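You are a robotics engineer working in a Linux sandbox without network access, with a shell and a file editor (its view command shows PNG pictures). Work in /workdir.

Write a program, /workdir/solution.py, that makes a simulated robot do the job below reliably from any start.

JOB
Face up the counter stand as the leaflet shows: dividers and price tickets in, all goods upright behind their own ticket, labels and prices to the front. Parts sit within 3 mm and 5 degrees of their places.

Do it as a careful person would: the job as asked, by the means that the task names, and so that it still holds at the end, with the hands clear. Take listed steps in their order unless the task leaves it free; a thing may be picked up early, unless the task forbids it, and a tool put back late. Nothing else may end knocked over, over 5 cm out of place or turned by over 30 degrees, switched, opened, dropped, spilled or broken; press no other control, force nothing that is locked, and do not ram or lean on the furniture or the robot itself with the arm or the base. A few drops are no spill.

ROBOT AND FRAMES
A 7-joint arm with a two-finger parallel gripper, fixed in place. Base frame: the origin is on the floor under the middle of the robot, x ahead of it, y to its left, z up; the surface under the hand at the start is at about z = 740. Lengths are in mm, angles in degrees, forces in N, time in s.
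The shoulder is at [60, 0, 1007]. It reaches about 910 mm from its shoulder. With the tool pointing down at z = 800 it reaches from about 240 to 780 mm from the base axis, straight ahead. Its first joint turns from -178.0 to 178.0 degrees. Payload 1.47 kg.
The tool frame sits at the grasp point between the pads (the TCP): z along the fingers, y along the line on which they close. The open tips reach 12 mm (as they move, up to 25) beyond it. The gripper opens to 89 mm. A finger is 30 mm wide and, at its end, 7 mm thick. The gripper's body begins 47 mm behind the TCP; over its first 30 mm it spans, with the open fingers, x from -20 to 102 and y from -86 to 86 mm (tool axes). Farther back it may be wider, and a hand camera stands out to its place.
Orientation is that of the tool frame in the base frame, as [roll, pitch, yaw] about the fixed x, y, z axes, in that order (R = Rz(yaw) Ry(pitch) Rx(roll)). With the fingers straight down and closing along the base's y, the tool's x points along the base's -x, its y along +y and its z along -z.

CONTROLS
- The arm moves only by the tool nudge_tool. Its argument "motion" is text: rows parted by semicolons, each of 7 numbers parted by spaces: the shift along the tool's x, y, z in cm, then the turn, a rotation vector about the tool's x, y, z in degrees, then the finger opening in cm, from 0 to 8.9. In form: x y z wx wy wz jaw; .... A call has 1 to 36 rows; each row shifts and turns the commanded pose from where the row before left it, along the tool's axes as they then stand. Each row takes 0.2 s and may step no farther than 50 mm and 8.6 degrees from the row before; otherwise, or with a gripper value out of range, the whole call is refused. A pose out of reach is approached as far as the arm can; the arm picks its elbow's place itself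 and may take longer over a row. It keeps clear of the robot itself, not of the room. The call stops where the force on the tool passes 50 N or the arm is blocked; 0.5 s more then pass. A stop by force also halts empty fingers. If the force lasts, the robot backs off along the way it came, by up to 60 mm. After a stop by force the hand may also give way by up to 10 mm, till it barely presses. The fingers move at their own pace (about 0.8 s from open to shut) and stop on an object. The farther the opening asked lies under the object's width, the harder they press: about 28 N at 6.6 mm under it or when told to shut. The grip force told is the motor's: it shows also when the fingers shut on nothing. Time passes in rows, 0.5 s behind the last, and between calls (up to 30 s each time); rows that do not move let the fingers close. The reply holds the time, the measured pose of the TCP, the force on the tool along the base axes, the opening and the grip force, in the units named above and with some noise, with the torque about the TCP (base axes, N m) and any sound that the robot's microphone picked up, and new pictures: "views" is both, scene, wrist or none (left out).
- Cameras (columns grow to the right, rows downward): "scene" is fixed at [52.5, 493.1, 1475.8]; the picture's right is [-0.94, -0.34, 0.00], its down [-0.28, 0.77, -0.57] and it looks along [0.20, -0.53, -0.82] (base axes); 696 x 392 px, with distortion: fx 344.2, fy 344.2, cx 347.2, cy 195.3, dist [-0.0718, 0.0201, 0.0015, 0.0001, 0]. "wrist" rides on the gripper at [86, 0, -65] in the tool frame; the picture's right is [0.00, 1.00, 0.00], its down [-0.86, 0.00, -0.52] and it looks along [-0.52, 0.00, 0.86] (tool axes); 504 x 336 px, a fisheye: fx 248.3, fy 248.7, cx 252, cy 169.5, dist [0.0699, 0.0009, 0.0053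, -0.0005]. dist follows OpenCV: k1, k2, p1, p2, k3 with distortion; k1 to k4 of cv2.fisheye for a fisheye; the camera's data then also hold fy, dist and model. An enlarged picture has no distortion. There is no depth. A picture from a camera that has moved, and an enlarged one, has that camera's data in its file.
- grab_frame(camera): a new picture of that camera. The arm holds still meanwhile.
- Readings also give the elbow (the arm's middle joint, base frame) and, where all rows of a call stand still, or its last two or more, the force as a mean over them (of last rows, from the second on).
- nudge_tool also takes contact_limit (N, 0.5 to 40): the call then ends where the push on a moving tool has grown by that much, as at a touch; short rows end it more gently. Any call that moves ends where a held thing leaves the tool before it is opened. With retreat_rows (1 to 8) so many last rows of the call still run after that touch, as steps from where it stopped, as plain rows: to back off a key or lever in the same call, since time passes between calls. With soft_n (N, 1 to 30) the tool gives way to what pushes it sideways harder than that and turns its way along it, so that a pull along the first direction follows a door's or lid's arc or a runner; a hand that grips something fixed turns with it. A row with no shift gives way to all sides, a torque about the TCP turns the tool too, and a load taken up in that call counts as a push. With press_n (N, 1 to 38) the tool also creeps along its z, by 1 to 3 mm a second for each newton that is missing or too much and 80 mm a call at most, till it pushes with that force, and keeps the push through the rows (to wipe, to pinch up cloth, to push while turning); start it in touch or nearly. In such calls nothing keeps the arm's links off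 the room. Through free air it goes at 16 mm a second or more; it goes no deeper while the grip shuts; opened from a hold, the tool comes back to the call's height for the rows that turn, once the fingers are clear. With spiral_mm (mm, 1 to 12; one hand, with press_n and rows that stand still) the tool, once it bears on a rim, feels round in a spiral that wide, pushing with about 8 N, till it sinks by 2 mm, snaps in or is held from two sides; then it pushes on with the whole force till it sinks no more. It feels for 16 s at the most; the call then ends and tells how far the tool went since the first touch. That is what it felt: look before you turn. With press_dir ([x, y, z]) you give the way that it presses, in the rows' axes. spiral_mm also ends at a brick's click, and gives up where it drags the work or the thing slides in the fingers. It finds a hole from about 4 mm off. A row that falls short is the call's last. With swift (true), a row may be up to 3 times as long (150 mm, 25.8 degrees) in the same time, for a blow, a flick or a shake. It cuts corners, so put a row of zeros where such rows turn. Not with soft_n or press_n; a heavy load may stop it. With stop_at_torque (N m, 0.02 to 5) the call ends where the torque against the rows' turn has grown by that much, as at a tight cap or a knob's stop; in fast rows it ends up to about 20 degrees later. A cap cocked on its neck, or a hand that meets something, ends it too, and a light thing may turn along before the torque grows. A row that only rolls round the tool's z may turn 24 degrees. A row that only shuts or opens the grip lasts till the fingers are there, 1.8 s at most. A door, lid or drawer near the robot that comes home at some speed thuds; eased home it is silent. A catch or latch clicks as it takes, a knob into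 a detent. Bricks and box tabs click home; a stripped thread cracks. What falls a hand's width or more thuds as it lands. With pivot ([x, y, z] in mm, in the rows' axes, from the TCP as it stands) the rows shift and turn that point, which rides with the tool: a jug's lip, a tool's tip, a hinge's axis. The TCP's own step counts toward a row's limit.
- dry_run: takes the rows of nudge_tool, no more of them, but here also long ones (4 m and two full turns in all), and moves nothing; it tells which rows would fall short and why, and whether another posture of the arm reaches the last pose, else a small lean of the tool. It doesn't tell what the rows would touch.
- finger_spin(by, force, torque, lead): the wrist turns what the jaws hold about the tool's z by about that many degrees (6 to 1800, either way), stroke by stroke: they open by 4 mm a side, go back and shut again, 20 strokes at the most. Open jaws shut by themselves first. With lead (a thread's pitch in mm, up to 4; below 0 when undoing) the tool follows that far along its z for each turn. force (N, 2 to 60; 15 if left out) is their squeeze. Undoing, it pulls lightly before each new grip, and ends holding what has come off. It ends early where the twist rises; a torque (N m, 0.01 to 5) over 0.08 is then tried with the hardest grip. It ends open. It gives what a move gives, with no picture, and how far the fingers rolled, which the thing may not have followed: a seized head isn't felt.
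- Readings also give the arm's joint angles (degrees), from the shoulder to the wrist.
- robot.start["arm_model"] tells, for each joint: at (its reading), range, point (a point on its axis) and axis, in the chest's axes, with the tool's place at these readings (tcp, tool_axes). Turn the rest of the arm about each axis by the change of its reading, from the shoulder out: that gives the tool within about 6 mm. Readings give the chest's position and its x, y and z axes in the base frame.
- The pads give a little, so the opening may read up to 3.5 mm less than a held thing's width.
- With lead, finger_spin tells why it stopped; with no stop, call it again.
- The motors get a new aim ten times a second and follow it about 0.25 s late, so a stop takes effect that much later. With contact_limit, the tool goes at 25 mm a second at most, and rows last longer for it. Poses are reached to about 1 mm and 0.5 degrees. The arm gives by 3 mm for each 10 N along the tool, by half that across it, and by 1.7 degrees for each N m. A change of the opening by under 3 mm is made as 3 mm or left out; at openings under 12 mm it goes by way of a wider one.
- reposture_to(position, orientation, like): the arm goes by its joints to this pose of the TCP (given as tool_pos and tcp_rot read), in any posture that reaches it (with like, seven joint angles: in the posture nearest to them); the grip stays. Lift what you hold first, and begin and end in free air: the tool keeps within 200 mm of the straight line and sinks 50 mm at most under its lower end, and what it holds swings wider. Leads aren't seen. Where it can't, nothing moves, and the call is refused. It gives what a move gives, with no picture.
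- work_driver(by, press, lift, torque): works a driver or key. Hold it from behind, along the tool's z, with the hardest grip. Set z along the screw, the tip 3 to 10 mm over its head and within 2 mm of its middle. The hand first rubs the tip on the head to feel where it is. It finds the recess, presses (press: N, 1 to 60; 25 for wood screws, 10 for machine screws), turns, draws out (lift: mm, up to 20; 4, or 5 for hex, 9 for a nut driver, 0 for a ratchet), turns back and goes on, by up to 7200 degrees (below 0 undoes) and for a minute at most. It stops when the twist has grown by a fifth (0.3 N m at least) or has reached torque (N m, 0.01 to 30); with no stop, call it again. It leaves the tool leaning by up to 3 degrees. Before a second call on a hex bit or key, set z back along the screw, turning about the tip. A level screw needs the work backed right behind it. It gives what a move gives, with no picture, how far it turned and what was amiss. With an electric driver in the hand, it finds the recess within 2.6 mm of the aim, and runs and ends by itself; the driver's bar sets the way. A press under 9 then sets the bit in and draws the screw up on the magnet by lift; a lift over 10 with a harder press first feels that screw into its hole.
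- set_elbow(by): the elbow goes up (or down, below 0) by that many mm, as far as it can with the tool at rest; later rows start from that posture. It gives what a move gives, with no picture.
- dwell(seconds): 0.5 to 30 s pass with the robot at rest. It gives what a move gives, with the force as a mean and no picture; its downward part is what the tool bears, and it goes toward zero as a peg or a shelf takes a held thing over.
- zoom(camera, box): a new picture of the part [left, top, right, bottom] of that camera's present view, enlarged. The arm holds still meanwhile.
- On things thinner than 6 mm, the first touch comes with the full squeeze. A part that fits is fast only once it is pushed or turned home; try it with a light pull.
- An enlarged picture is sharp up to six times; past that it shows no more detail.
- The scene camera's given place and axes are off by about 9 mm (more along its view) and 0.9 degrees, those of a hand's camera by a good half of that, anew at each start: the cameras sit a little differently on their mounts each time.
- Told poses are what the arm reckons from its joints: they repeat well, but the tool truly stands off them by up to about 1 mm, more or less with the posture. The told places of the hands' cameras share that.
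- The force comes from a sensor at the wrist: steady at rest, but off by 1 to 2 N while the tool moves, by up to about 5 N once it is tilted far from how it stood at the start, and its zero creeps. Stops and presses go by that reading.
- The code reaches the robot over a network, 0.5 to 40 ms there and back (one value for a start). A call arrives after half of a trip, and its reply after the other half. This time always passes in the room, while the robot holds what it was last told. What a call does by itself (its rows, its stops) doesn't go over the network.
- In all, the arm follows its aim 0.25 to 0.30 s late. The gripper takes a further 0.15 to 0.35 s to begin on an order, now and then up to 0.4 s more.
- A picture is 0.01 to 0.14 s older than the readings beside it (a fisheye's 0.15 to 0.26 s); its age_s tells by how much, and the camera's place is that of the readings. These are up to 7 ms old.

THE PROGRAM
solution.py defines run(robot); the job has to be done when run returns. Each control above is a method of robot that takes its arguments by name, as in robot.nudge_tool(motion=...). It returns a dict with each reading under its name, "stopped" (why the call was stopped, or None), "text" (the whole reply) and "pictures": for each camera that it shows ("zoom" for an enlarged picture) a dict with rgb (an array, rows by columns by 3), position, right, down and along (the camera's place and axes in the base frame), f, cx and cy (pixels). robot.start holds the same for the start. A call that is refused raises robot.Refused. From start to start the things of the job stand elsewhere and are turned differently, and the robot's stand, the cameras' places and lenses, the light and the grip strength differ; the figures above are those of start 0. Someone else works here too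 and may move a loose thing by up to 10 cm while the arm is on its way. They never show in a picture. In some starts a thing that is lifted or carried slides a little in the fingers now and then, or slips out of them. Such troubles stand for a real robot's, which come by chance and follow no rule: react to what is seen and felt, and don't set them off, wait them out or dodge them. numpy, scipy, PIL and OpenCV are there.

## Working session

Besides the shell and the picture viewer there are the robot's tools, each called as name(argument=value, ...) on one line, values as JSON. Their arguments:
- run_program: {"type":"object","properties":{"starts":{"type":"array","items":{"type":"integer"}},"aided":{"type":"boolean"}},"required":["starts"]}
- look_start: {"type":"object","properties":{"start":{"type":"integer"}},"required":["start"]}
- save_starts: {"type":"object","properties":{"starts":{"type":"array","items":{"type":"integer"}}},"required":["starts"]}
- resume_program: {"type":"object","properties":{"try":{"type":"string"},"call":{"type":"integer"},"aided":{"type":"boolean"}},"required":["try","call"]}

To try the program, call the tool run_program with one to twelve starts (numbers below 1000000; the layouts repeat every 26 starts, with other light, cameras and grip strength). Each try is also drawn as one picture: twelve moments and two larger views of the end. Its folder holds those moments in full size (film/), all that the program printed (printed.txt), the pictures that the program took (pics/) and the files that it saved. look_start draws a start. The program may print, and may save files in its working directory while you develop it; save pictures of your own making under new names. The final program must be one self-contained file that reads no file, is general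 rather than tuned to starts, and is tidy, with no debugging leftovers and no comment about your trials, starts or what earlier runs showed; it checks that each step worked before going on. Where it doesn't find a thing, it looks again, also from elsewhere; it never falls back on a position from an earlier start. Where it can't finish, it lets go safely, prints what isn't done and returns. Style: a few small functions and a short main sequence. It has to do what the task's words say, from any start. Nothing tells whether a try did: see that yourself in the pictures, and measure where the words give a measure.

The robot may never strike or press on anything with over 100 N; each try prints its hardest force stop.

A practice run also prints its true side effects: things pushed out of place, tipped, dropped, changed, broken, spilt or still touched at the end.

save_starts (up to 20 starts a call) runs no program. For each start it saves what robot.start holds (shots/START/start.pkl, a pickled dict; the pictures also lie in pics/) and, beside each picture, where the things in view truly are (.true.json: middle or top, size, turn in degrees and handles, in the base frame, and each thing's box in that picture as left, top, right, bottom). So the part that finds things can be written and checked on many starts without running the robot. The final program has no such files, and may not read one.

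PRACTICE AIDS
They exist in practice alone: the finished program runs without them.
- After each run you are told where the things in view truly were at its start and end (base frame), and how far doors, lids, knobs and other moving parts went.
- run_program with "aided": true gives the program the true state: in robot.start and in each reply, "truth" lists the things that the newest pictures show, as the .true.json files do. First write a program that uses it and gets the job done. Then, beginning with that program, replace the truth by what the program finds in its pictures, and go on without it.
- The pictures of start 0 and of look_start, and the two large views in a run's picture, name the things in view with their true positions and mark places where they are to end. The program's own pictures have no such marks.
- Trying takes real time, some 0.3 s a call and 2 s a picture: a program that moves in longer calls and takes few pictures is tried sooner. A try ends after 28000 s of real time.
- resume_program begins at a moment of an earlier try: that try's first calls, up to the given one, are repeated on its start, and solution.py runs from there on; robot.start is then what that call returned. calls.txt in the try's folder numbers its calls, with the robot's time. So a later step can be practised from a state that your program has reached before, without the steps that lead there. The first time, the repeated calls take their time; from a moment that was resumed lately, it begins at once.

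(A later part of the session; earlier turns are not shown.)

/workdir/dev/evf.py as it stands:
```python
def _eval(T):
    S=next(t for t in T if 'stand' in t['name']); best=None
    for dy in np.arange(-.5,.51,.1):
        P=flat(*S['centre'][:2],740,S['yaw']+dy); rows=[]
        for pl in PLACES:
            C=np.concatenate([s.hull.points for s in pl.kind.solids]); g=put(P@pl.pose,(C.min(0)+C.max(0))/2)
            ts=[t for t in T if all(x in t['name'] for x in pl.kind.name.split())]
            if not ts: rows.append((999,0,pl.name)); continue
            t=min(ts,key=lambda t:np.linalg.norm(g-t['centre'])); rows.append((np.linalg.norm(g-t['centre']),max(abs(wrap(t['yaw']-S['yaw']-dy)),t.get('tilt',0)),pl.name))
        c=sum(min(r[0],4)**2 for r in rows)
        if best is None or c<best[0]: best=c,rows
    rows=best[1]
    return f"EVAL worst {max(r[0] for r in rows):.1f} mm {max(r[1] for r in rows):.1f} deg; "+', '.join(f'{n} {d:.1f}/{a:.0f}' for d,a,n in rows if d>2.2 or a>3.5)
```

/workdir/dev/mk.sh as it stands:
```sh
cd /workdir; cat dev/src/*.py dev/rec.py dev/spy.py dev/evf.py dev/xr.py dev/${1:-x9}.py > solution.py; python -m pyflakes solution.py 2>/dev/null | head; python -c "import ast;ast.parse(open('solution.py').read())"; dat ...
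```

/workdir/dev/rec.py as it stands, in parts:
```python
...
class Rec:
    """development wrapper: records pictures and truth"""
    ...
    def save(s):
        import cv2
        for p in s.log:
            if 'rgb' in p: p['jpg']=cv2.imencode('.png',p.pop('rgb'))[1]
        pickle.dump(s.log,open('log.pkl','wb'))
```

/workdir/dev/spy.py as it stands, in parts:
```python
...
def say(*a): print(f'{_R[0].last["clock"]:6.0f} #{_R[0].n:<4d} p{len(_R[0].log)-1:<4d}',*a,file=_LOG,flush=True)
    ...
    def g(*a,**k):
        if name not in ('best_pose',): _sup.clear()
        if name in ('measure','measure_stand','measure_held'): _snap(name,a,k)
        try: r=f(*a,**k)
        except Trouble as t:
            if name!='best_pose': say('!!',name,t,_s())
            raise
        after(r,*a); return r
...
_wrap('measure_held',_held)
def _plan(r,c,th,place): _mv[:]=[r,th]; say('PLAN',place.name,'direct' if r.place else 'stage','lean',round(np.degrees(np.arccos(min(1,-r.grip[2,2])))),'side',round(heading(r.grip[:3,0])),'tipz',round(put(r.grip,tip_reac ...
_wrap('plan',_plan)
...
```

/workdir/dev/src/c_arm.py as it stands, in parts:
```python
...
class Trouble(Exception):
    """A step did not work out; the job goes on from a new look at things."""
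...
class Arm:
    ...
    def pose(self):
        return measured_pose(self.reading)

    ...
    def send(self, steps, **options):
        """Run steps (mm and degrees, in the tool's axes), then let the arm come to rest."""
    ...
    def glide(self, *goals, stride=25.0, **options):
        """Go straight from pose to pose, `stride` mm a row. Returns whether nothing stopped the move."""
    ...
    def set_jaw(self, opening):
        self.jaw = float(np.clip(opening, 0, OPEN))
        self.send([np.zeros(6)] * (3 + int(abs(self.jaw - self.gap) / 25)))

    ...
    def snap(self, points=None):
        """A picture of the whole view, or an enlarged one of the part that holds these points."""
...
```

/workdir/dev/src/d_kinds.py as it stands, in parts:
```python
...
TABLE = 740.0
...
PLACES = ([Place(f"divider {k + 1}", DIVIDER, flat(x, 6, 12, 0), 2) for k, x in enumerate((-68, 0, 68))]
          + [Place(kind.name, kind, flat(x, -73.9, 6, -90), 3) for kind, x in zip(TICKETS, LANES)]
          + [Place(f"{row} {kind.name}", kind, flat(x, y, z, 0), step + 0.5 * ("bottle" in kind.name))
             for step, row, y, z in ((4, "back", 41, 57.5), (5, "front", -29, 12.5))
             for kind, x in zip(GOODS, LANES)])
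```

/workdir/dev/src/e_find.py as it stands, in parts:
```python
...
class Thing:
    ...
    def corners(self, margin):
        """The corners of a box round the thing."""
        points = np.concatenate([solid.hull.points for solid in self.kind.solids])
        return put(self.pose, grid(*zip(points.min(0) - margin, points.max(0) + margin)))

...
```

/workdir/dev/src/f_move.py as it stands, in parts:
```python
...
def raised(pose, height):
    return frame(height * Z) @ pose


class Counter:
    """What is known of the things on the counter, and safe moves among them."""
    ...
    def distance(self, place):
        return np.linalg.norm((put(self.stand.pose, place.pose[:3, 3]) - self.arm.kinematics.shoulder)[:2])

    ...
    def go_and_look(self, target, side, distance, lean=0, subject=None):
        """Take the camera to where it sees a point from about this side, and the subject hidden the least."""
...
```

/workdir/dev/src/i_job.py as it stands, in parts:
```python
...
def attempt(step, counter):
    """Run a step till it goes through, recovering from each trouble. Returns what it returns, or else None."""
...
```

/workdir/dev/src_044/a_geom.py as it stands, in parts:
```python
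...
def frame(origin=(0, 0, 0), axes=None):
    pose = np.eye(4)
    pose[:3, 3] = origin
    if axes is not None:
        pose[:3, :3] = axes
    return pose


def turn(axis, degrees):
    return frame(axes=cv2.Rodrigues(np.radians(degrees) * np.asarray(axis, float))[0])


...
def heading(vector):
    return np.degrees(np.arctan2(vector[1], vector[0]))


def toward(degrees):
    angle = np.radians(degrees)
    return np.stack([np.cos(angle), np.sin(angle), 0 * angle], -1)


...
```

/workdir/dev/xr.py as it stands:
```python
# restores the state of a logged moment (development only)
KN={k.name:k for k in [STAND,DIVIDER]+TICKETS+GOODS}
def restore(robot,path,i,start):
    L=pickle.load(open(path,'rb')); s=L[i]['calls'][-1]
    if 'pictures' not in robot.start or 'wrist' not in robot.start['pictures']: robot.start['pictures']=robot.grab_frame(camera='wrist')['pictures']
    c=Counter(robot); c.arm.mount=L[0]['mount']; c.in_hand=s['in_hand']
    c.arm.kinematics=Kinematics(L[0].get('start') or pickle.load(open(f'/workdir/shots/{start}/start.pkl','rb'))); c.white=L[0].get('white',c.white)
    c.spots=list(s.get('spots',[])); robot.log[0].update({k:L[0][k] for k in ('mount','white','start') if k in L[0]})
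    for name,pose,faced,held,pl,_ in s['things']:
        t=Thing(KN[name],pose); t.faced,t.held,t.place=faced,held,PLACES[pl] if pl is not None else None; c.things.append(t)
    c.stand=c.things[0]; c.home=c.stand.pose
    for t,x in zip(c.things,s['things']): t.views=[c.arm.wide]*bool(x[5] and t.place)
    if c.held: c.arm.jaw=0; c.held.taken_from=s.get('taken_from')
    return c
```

```bash
cd /workdir/dev; cat > xc.py <<'E'
WHAT=Good
PLACES_ALL=list(PLACES)
_travel=Counter.travel; _seen=set(); _rng=[None]
def _dropping(c,goal):
    th=c.held; arm=c.arm
    if _rng[0] is None and th: _rng[0]=np.random.default_rng(int(abs(c.stand.pose[0,3])*1000))
    if th and th.upright and id(th) not in _seen and not th.disturbed and len(_seen)<6:
        rng=_rng[0]; _seen.add(id(th)); _keep.append(th)
        if rng.random()<0.55:
            low=th.corners(0)[:,2].min()-TABLE; g=raised(arm.pose,max(rng.uniform(90,175)-low,1)); arm.glide(g,stride=12)
            side=rng.uniform(10,60); g=frame(side*toward(heading(c.stand.middle-th.middle)))@g
            if WHAT is Good: g=frame(g[:3,3])@turn(toward(rng.uniform(0,360)),14)@frame(axes=g[:3,:3])
            arm.glide(g); arm.set_jaw(arm.gap+4); arm.send([np.zeros(6)]*3); arm.set_jaw(0)
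            say('!! DROP',th.kind.name); raise Trouble('dropped '+th.kind.name)
    _travel(c,goal)
_keep=[]
Counter.travel=_dropping
_fill=fill
def fill(c,place):
    return _fill(c,place) if isinstance(place.kind,WHAT) else True
def run(robot):
    counter=Counter(robot); attempt(survey,counter); undone=[p for p in PLACES if isinstance(p.kind,WHAT)]
    for _ in range(2):
        undone=[p for p in sorted(undone, key=lambda place: (place.rank, -counter.distance(place))) if not fill(counter,p)]
    print('undone',[p.name for p in undone]); counter.go_and_look(counter.stand.middle,heading(-counter.stand.pose[:3,1]),330); counter.arm.snap()
E
sed 's/def _eval.*//' /dev/null; cat >> xc.py <<'E'
_run=run
def run(robot):
    robot=Rec(robot); _R[0]=robot
    try: _run(robot)
    except Exception: print(traceback.format_exc()[-700:])
    robot.save()
E
sed -i "s/^def _plan(r,c,th,place): _mv\[:\]=\[r,th\]; say('PLAN',place.name,'direct' if r.place else 'stage'/def _plan(r,c,th,place): _mv[:]=[r,th]; say('PLAN',place.name,'direct' if r.place else 'stage' if r.goal[2,2]>.8 else 'TURN'/" spy.py; sh mk.sh xc
```

```text
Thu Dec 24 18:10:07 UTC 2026
```

run_program(starts=[0,10,3], aided=true)

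```text
start 0: the program ran to its end; ended at 4288 s after 3334 calls; force stops 0; side effects: none; picture: runs/049_start0/film.png
truly, at the start (base frame, mm): counter stand middle [510.0, 126.0, 802.0], turned -88.0 degrees; lane divider middle [291.0, 218.0, 787.0], turned 4.0 degrees; lane divider middle [327.0, 221.0, 787.0], turned 4.0 degrees; lane divider middle [363.0, 224.0, 787.0], turned 4.0 degrees; soy sauce price ticket middle [372.0, 32.0, 764.0], turned -86.0 degrees; small soy sauce bottle middle [370.0, 450.0, 767.0], turned 0.0 degrees; small soy sauce bottle middle [470.0, -175.0, 819.0], turned 80.0 degrees; vinegar price ticket middle [306.0, 101.0, 764.0], turned -86.0 degrees; small vinegar bottle middle [470.0, 455.0, 819.0], turned -165.0 degrees; small vinegar bottle middle [370.0, -170.0, 767.0], turned -180.0 degrees; sugar price ticket middle [312.0, 27.0, 764.0], turned -86.0 degrees; small sugar jar middle [470.0, 371.0, 795.0], turned -30.0 degrees; small sugar jar middle [470.0, -91.0, 795.0], turned 130.0 degrees; salt price ticket middle [366.0, 106.0, 764.0], turned -86.0 degrees; small salt jar middle [470.0, 539.0, 795.0], turned 40.0 degrees; small salt jar middle [496.0, -262.0, 795.0], turned -86.0 degrees
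truly, at the end (base frame, mm): counter stand middle [510.0, 126.0, 802.0], turned -88.0 degrees; lane divider middle [291.0, 218.0, 787.0], turned 4.0 degrees; lane divider middle [327.0, 221.0, 787.0], turned 4.0 degrees; lane divider middle [363.0, 224.0, 787.0], turned 4.0 degrees; soy sauce price ticket middle [372.0, 32.0, 764.0], turned -86.0 degrees; small soy sauce bottle middle [370.0, 450.0, 767.0], turned 0.0 degrees; small soy sauce bottle middle [470.0, -175.0, 819.0], turned 80.0 degrees; vinegar price ticket middle [306.0, 101.0, 764.0], turned -86.0 degrees; small vinegar bottle middle [470.0, 455.0, 819.0], turned -165.0 degrees; small vinegar bottle middle [370.0, -170.0, 767.0], turned -180.0 degrees; sugar price ticket middle [312.0, 27.0, 764.0], turned -86.0 degrees; small sugar jar middle [470.0, 371.0, 795.0], turned -30.0 degrees; small sugar jar middle [470.0, -91.0, 795.0], turned 130.0 degrees; salt price ticket middle [366.0, 106.0, 764.0], turned -86.0 degrees; small salt jar middle [470.0, 539.0, 795.0], turned 40.0 degrees; small salt jar middle [496.0, -262.0, 795.0], turned -86.0 degrees
ved
front sugar jar: the robot refused reposture_to: it found no way there; nothing moved
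front sugar jar: the robot refused reposture_to: it found no way there; nothing moved
front sugar jar: the robot refused reposture_to: it found no way there; nothing moved
front sugar jar: the robot refused reposture_to: it found no way there; nothing moved
front sugar jar: the robot refused reposture_to: it found no way there; nothing moved
front sugar jar: the robot refused reposture_to: it found no way there; nothing moved
front sugar jar: the robot refused reposture_to: it found no way there; nothing moved
front soy sauce bottle: the robot refused reposture_to: it found no way there; nothing moved
front soy sauce bottle: the robot refused reposture_to: it found no way there; nothing moved
front soy sauce bottle: the robot refused reposture_to: it found no way there; nothing moved
front soy sauce bottle: the robot refused reposture_to: it found no way there; nothing moved
front soy sauce bottle: the robot refused reposture_to: it found no way there; nothing moved
front soy sauce bottle: the robot refused reposture_to: it found no way there; nothing moved
front soy sauce bottle: the robot refused reposture_to: it found no way there; nothing moved
front soy sauce bottle: the robot refused reposture_to: it found no way there; nothing moved
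front soy sauce bottle: the robot refused reposture_to: it found no way there; nothing moved
front soy sauce bottle: the robot refused reposture_to: it found no way there; nothing moved
front soy sauce bottle: the robot refused reposture_to: it found no way there; nothing moved
front soy sauce bottle: the robot refused reposture_to: it found no way there; nothing moved
front soy sauce bottle: the robot refused reposture_to: it found no way there; nothing moved
front soy sauce bottle: the robot refused reposture_to: it found no way there; nothing moved
front vinegar bottle: the robot refused reposture_to: it found no way there; nothing moved
front vinegar bottle: the robot refused reposture_to: it found no way there; nothing moved
front vinegar bottle: the robot refused reposture_to: it found no way there; nothing moved
front vinegar bottle: the robot refused reposture_to: it found no way there; nothing moved
front vinegar bottle: no vinegar bottle was found
undone ['back salt jar', 'back sugar jar', 'back soy sauce bottle', 'back vinegar bottle', 'front salt jar', 'front sugar jar', 'front soy sauce bottle', 'front vinegar bottle']

start 10: the program ran to its end; ended at 1581 s after 963 calls; force stops 0; side effects: none; picture: runs/049_start10/film.png
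truly, at the start (base frame, mm): counter stand middle [397.0, 456.0, 802.0], turned -50.0 degrees; lane divider middle [197.0, 360.0, 787.0], turned 45.0 degrees; lane divider middle [223.0, 385.0, 787.0], turned 45.0 degrees; lane divider middle [248.0, 411.0, 787.0], turned 45.0 degrees; soy sauce price ticket middle [380.0, 271.0, 764.0], turned -45.0 degrees; small soy sauce bottle middle [85.0, 580.0, 767.0], turned 45.0 degrees; small soy sauce bottle middle [598.0, 209.0, 819.0], turned 125.0 degrees; vinegar price ticket middle [285.0, 281.0, 764.0], turned -45.0 degrees; small vinegar bottle middle [152.0, 654.0, 819.0], turned -120.0 degrees; small vinegar bottle middle [523.0, 141.0, 767.0], turned -135.0 degrees; sugar price ticket middle [337.0, 228.0, 764.0], turned -45.0 degrees; small sugar jar middle [211.0, 595.0, 795.0], turned 15.0 degrees; small sugar jar middle [538.0, 268.0, 795.0], turned 175.0 degrees; salt price ticket middle [327.0, 323.0, 764.0], turned -45.0 degrees; small salt jar middle [93.0, 713.0, 795.0], turned 85.0 degrees; small salt jar middle [657.0, 149.0, 795.0], turned -100.0 degrees
truly, at the end (base frame, mm): counter stand middle [397.0, 456.0, 802.0], turned -50.0 degrees; lane divider middle [197.0, 360.0, 787.0], turned 45.0 degrees; lane divider middle [223.0, 385.0, 787.0], turned 45.0 degrees; lane divider middle [248.0, 411.0, 787.0], turned 45.0 degrees; soy sauce price ticket middle [380.0, 271.0, 764.0], turned -45.0 degrees; small soy sauce bottle middle [363.0, 561.0, 872.0], turned -50.0 degrees; small soy sauce bottle middle [309.0, 516.0, 827.0], turned -51.0 degrees; vinegar price ticket middle [285.0, 281.0, 764.0], turned -45.0 degrees; small vinegar bottle middle [407.0, 508.0, 872.0], turned -51.0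 degrees; small vinegar bottle middle [354.0, 464.0, 827.0], turned -52.0 degrees; sugar price ticket middle [337.0, 228.0, 764.0], turned -45.0 degrees; small sugar jar middle [450.0, 457.0, 848.0], turned -49.0 degrees; small sugar jar middle [396.0, 412.0, 803.0], turned -51.0 degrees; salt price ticket middle [327.0, 323.0, 764.0], turned -45.0 degrees; small salt jar middle [440.0, 359.0, 803.0], turned -50.0 degrees; small salt jar middle [493.0, 404.0, 848.0], turned -49.0 degrees
back sugar jar: dropped sugar jar
back sugar jar: the sugar jar is not where it was
back sugar jar: dropped sugar jar
back sugar jar: the sugar jar is not where it was
back soy sauce bottle: dropped soy sauce bottle
back soy sauce bottle: the soy sauce bottle is not where it was
back vinegar bottle: dropped vinegar bottle
back vinegar bottle: the vinegar bottle is not where it was
front soy sauce bottle: the soy sauce bottle is not where it was
front soy sauce bottle: the fingers met something at the soy sauce bottle
undone []

start 3: the program ran to its end; ended at 1596 s after 911 calls; force stops 0; side effects: fu sugar0 was dropped, not set down; fu vinegar0 was dropped, not set down; fu salt1 was dropped, not set down; fu sugar1 was dropped, not set down; picture: runs/049_start3/film.png
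truly, at the start (base frame, mm): counter stand middle [317.0, 503.0, 802.0], turned -40.0 degrees; lane divider middle [94.0, 413.0, 787.0], turned 42.0 degrees; lane divider middle [121.0, 437.0, 787.0], turned 42.0 degrees; lane divider middle [148.0, 461.0, 787.0], turned 42.0 degrees; soy sauce price ticket middle [272.0, 314.0, 764.0], turned -48.0 degrees; small soy sauce bottle middle [-21.0, 615.0, 767.0], turned 45.0 degrees; small soy sauce bottle middle [491.0, 244.0, 819.0], turned 125.0 degrees; vinegar price ticket middle [178.0, 329.0, 764.0], turned -48.0 degrees; small vinegar bottle middle [46.0, 689.0, 819.0], turned -120.0 degrees; small vinegar bottle middle [417.0, 177.0, 767.0], turned -135.0 degrees; sugar price ticket middle [227.0, 274.0, 764.0], turned -48.0 degrees; small sugar jar middle [105.0, 630.0, 795.0], turned 15.0 degrees; small sugar jar middle [432.0, 303.0, 795.0], turned 175.0 degrees; salt price ticket middle [222.0, 369.0, 764.0], turned -48.0 degrees; small salt jar middle [-13.0, 749.0, 795.0], turned 85.0 degrees; small salt jar middle [551.0, 185.0, 795.0], turned -100.0 degrees
truly, at the end (base frame, mm): counter stand middle [317.0, 503.0, 802.0], turned -40.0 degrees; lane divider middle [94.0, 413.0, 787.0], turned 42.0 degrees; lane divider middle [121.0, 437.0, 787.0], turned 42.0 degrees; lane divider middle [148.0, 461.0, 787.0], turned 42.0 degrees; soy sauce price ticket middle [272.0, 314.0, 764.0], turned -48.0 degrees; small soy sauce bottle middle [220.0, 546.0, 827.0], turned -41.0 degrees; small soy sauce bottle middle [267.0, 601.0, 872.0], turned -40.0 degrees; vinegar price ticket middle [178.0, 329.0, 764.0], turned -48.0 degrees; small vinegar bottle middle [317.0, 556.0, 872.0], turned -41.0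 degrees; small vinegar bottle middle [273.0, 502.0, 827.0], turned -39.0 degrees; sugar price ticket middle [227.0, 274.0, 764.0], turned -48.0 degrees; small sugar jar middle [370.0, 513.0, 848.0], turned -40.0 degrees; small sugar jar middle [325.0, 458.0, 803.0], turned -40.0 degrees; salt price ticket middle [222.0, 369.0, 764.0], turned -48.0 degrees; small salt jar middle [377.0, 415.0, 803.0], turned -41.0 degrees; small salt jar middle [421.0, 469.0, 848.0], turned -39.0 degrees
back sugar jar: dropped sugar jar
back sugar jar: the sugar jar is not where it was
back sugar jar: dropped sugar jar
back sugar jar: the sugar jar is not where it was
back sugar jar: no grip takes the sugar jar to its place
back sugar jar: no grip takes the sugar jar to its place
back sugar jar: no grip takes the sugar jar to its place
back sugar jar: no grip takes the sugar jar to its place
back sugar jar: no grip takes the sugar jar to its place
back sugar jar: no grip takes the sugar jar to its place
back sugar jar: no grip takes the sugar jar to its place
back sugar jar: no grip takes the sugar jar to its place
back sugar jar: no grip takes the sugar jar to its place
back sugar jar: no grip takes the sugar jar to its place
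back salt jar: dropped salt jar
back salt jar: the salt jar is not where it was
back vinegar bottle: dropped vinegar bottle
back vinegar bottle: the vinegar bottle is not where it was
front soy sauce bottle: no grip takes the soy sauce bottle to its place
front soy sauce bottle: no grip takes the soy sauce bottle to its place
front soy sauce bottle: no grip takes the soy sauce bottle to its place
front soy sauce bottle: no grip takes the soy sauce bottle to its place
front soy sauce bottle: no grip takes the soy sauce bottle to its place
front soy sauce bottle: no grip takes the soy sauce bottle to its place
front soy sauce bottle: no grip takes the soy sauce bottle to its place
front soy sauce bottle: no grip takes the soy sauce bottle to its place
front soy sauce bottle: no grip takes the soy sauce bottle to its place
front soy sauce bottle: no grip takes the soy sauce bottle to its place
front soy sauce bottle: no grip takes the soy sauce bottle to its place
front soy sauce bottle: no grip takes the soy sauce bottle to its place
front soy sauce bottle: no grip takes the soy sauce bottle to its place
front soy sauce bottle: no grip takes the soy sauce bottle to its place
back sugar jar: a move was stopped: stopped in row 9: the held thing left the tool; the commanded pose is now the measured one
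back sugar jar: the sugar jar is not where it was
undone []
```

```bash
cd /workdir/runs; f(){ sed -E 's/ +/ /g' | cut -c1-150; }; head -14 049_start0/log.txt | f; head -40 049_start0/calls.txt | tr '\n' ';'; echo; for s in 10 3; do grep -E "DROP|SEARCHED|PLAN|SOUND|STOP" 049_start$s/log.txt | f | sed 's/array//g; s/np\.//g'; echo; done
```

```text
 13 #13 p5 !! survey the stand is not where it was 0.30 0.43 0.38 0.52 0.24 0.29 0.36
 35 #24 p6 !! measure_stand the stand is not where it was 0.14
 86 #63 p14 !! search_stand the stand is not where it was 0.14 0.59 0.55 0.34 0.35 0.35 0.42 0.82
 108 #74 p15 !! measure_stand the stand is not where it was 0.13
 164 #113 p23 !! search_stand the stand is not where it was 0.13 0.39 0.85 0.56 0.51 0.33 0.34
 183 #123 p24 !! measure_stand the stand is not where it was 0.15
 233 #161 p32 !! search_stand the stand is not where it was 0.15 0.29 0.56 0.30 0.51 0.55 0.54 0.35 0.34 0.33
 251 #171 p33 !! measure_stand the stand is not where it was 0.15
 290 #192 p35 !! search_stand the robot refused reposture_to: it found no way there; nothing moved 0.15
 300 #199 p36 !! search the robot refused reposture_to: it found no way there; nothing moved 
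 308 #206 p37 !! search the robot refused reposture_to: it found no way there; nothing moved 
 317 #213 p38 !! search the robot refused reposture_to: it found no way there; nothing moved 
 326 #221 p39 !! search the robot refused reposture_to: it found no way there; nothing moved 
 337 #230 p40 !! search the robot refused reposture_to: it found no way there; nothing moved 
1 2.3 s reposture_to;2 4.4 s reposture_to;3 5.4 s nudge_tool;4 5.4 s grab_frame;5 6.9 s reposture_to;6 7.9 s nudge_tool;7 7.9 s grab_frame;8 9.4 s reposture_to;9 10.4 s nudge_tool;10 10.4 s grab_frame;11 11.9 s reposture_to;12 12.9 s nudge_tool;13 12.9 s grab_frame;14 16.2 s reposture_to;15 17.6 s reposture_to;16 19.4 s reposture_to;17 22.2 s reposture_to;18 24.4 s reposture_to;19 27.8 s reposture_to;20 30.7 s reposture_to;21 32.2 s reposture_to;22 33.7 s reposture_to;23 34.7 s nudge_tool;24 34.7 s zoom;25 36.8 s reposture_to;26 38.4 s reposture_to;27 41.1 s reposture_to;28 43.2 s reposture_to;29 44.9 s reposture_to;30 46.7 s nudge_tool;31 46.7 s zoom;32 48.7 s reposture_to;33 50.3 s reposture_to;34 52.5 s reposture_to;35 54.1 s reposture_to;36 55.1 s nudge_tool;37 55.1 s zoom;38 57.1 s reposture_to;39 59.0 s reposture_to;40 61.0 s reposture_to;
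 98 #51 p14 PLAN back sugar jar direct lean 0 side 105 tipz 72
 126 #68 p17 SOUND heard: thud
 130 #70 p17 !! DROP sugar jar
 169 #89 p21 SEARCHED sugar jar [(([211., 595., 794.]), True_), (([524., 240., 770.]), False_)]
 179 #96 p23 PLAN back sugar jar direct lean 0 side 90 tipz 72
 212 #115 p26 !! DROP sugar jar
 305 #175 p39 SEARCHED sugar jar [(([524., 240., 770.]), False_), (([349., 675., 777.]), False_)]
 312 #180 p40 PLAN back sugar jar TURN lean 90 side 163 tipz 43
 365 #212 p46 PLAN back sugar jar TURN lean 110 side -90 tipz 43
 413 #242 p52 PLAN back sugar jar stage lean 50 side -60 tipz 43
 463 #274 p58 PLAN back sugar jar direct lean 0 side 75 tipz 72
 524 #315 p67 PLAN back salt jar direct lean 0 side 45 tipz 72
 584 #352 p75 PLAN back soy sauce bottle direct lean 0 side -165 tipz 120
 609 #367 p78 SOUND heard: thud
 613 #369 p78 !! DROP soy sauce bottle
 722 #442 p95 SEARCHED soy sauce bottle [(([ 83., 582., 766.]), False_), (([634., 147., 741.]), False_)]
 728 #446 p96 PLAN back soy sauce bottle stage lean 50 side 120 tipz 63
 785 #481 p103 PLAN back soy sauce bottle direct lean 0 side 75 tipz 120
 854 #525 p112 PLAN back vinegar bottle direct lean 0 side 60 tipz 120
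 890 #546 p115 !! DROP vinegar bottle
 927 #567 p119 SEARCHED vinegar bottle [(([525., 140., 767.]), False_), (([102., 610., 773.]), False_)]
 933 #572 p120 PLAN back vinegar bottle stage lean 50 side 140 tipz 63
 986 #602 p126 PLAN back vinegar bottle direct lean 0 side 45 tipz 120
 1046 #636 p134 PLAN front sugar jar stage lean 50 side -90 tipz 43
 1113 #677 p141 PLAN front sugar jar direct lean 0 side -105 tipz 72
 1180 #718 p150 PLAN front salt jar direct lean 11 side -135 tipz 86
 1300 #794 p164 SEARCHED soy sauce bottle [(([362., 561., 873.]), True_), (([636., 151., 772.]), False_)]
 1316 #806 p166 PLAN front soy sauce bottle stage lean 40 side 20 tipz 63
 1348 #826 p169 PLAN front soy sauce bottle stage lean 50 side 180 tipz 63
 1405 #859 p175 PLAN front soy sauce bottle direct lean 0 side 135 tipz 120
 1468 #897 p183 PLAN front vinegar bottle stage lean 50 side 30 tipz 63
 1528 #931 p189 PLAN front vinegar bottle direct lean 0 side -105 tipz 120

 97 #51 p14 PLAN back sugar jar direct lean 0 side 105 tipz 72
 132 #70 p17 !! DROP sugar jar
 171 #89 p21 SEARCHED sugar jar [(([104., 630., 794.]), True_), (([486., 294., 773.]), False_)]
 178 #93 p22 PLAN back sugar jar direct lean 0 side 90 tipz 72
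 202 #106 p25 SOUND heard: thud
 206 #108 p25 !! DROP sugar jar
 239 #127 p29 SEARCHED sugar jar [(([486., 294., 773.]), False_), (([ 51., 636., 769.]), False_)]
 309 #163 p40 PLAN back salt jar direct lean 0 side 75 tipz 72
 338 #179 p43 SOUND heard: thud
 342 #181 p43 !! DROP salt jar
 379 #199 p47 SEARCHED salt jar [(([-14., 749., 793.]), True_), (([532., 204., 795.]), True_)]
 381 #201 p48 PLAN back salt jar direct lean 0 side 75 tipz 72
 439 #236 p56 PLAN back soy sauce bottle direct lean 0 side -165 tipz 120
 504 #278 p65 PLAN back vinegar bottle direct lean 11 side -165 tipz 120
 533 #295 p68 SOUND heard: thud
 537 #297 p68 !! DROP vinegar bottle
 578 #322 p73 SEARCHED vinegar bottle [(([418., 176., 766.]), False_), (([ 96., 678., 818.]), True_)]
 595 #334 p75 PLAN back vinegar bottle direct lean 0 side 150 tipz 120
 662 #375 p83 PLAN front sugar jar stage lean 50 side -130 tipz 43
 721 #409 p89 PLAN front sugar jar direct lean 0 side 105 tipz 72
 797 #455 p98 PLAN front salt jar direct lean 22 side 30 tipz 72
 974 #547 p120 PLAN front vinegar bottle stage lean 50 side 30 tipz 63
 1032 #580 p126 PLAN front vinegar bottle direct lean 0 side 60 tipz 120
 1099 #621 p134 PLAN back sugar jar TURN lean 90 side -103 tipz 43
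 1148 #651 p140 PLAN back sugar jar stage lean 50 side -50 tipz 43
 1218 #692 p147 PLAN back sugar jar direct lean 0 side 45 tipz 72
 1247 #708 p150 STOP nudge_tool stopped in row 9: the held thing left the tool; the commanded pose is now the measured one
 1281 #728 p154 SEARCHED sugar jar [(([326., 458., 803.]), True_), (([-16., 713., 770.]), False_)]
 1284 #730 p155 PLAN back sugar jar TURN lean 110 side 150 tipz 43
 1342 #762 p161 PLAN back sugar jar stage lean 50 side -30 tipz 43
 1410 #802 p168 PLAN back sugar jar direct lean 0 side 45 tipz 72
 1476 #842 p176 PLAN front soy sauce bottle stage lean 50 side 110 tipz 63
 1534 #874 p182 PLAN front soy sauce bottle direct lean 0 side 120 tipz 120
```

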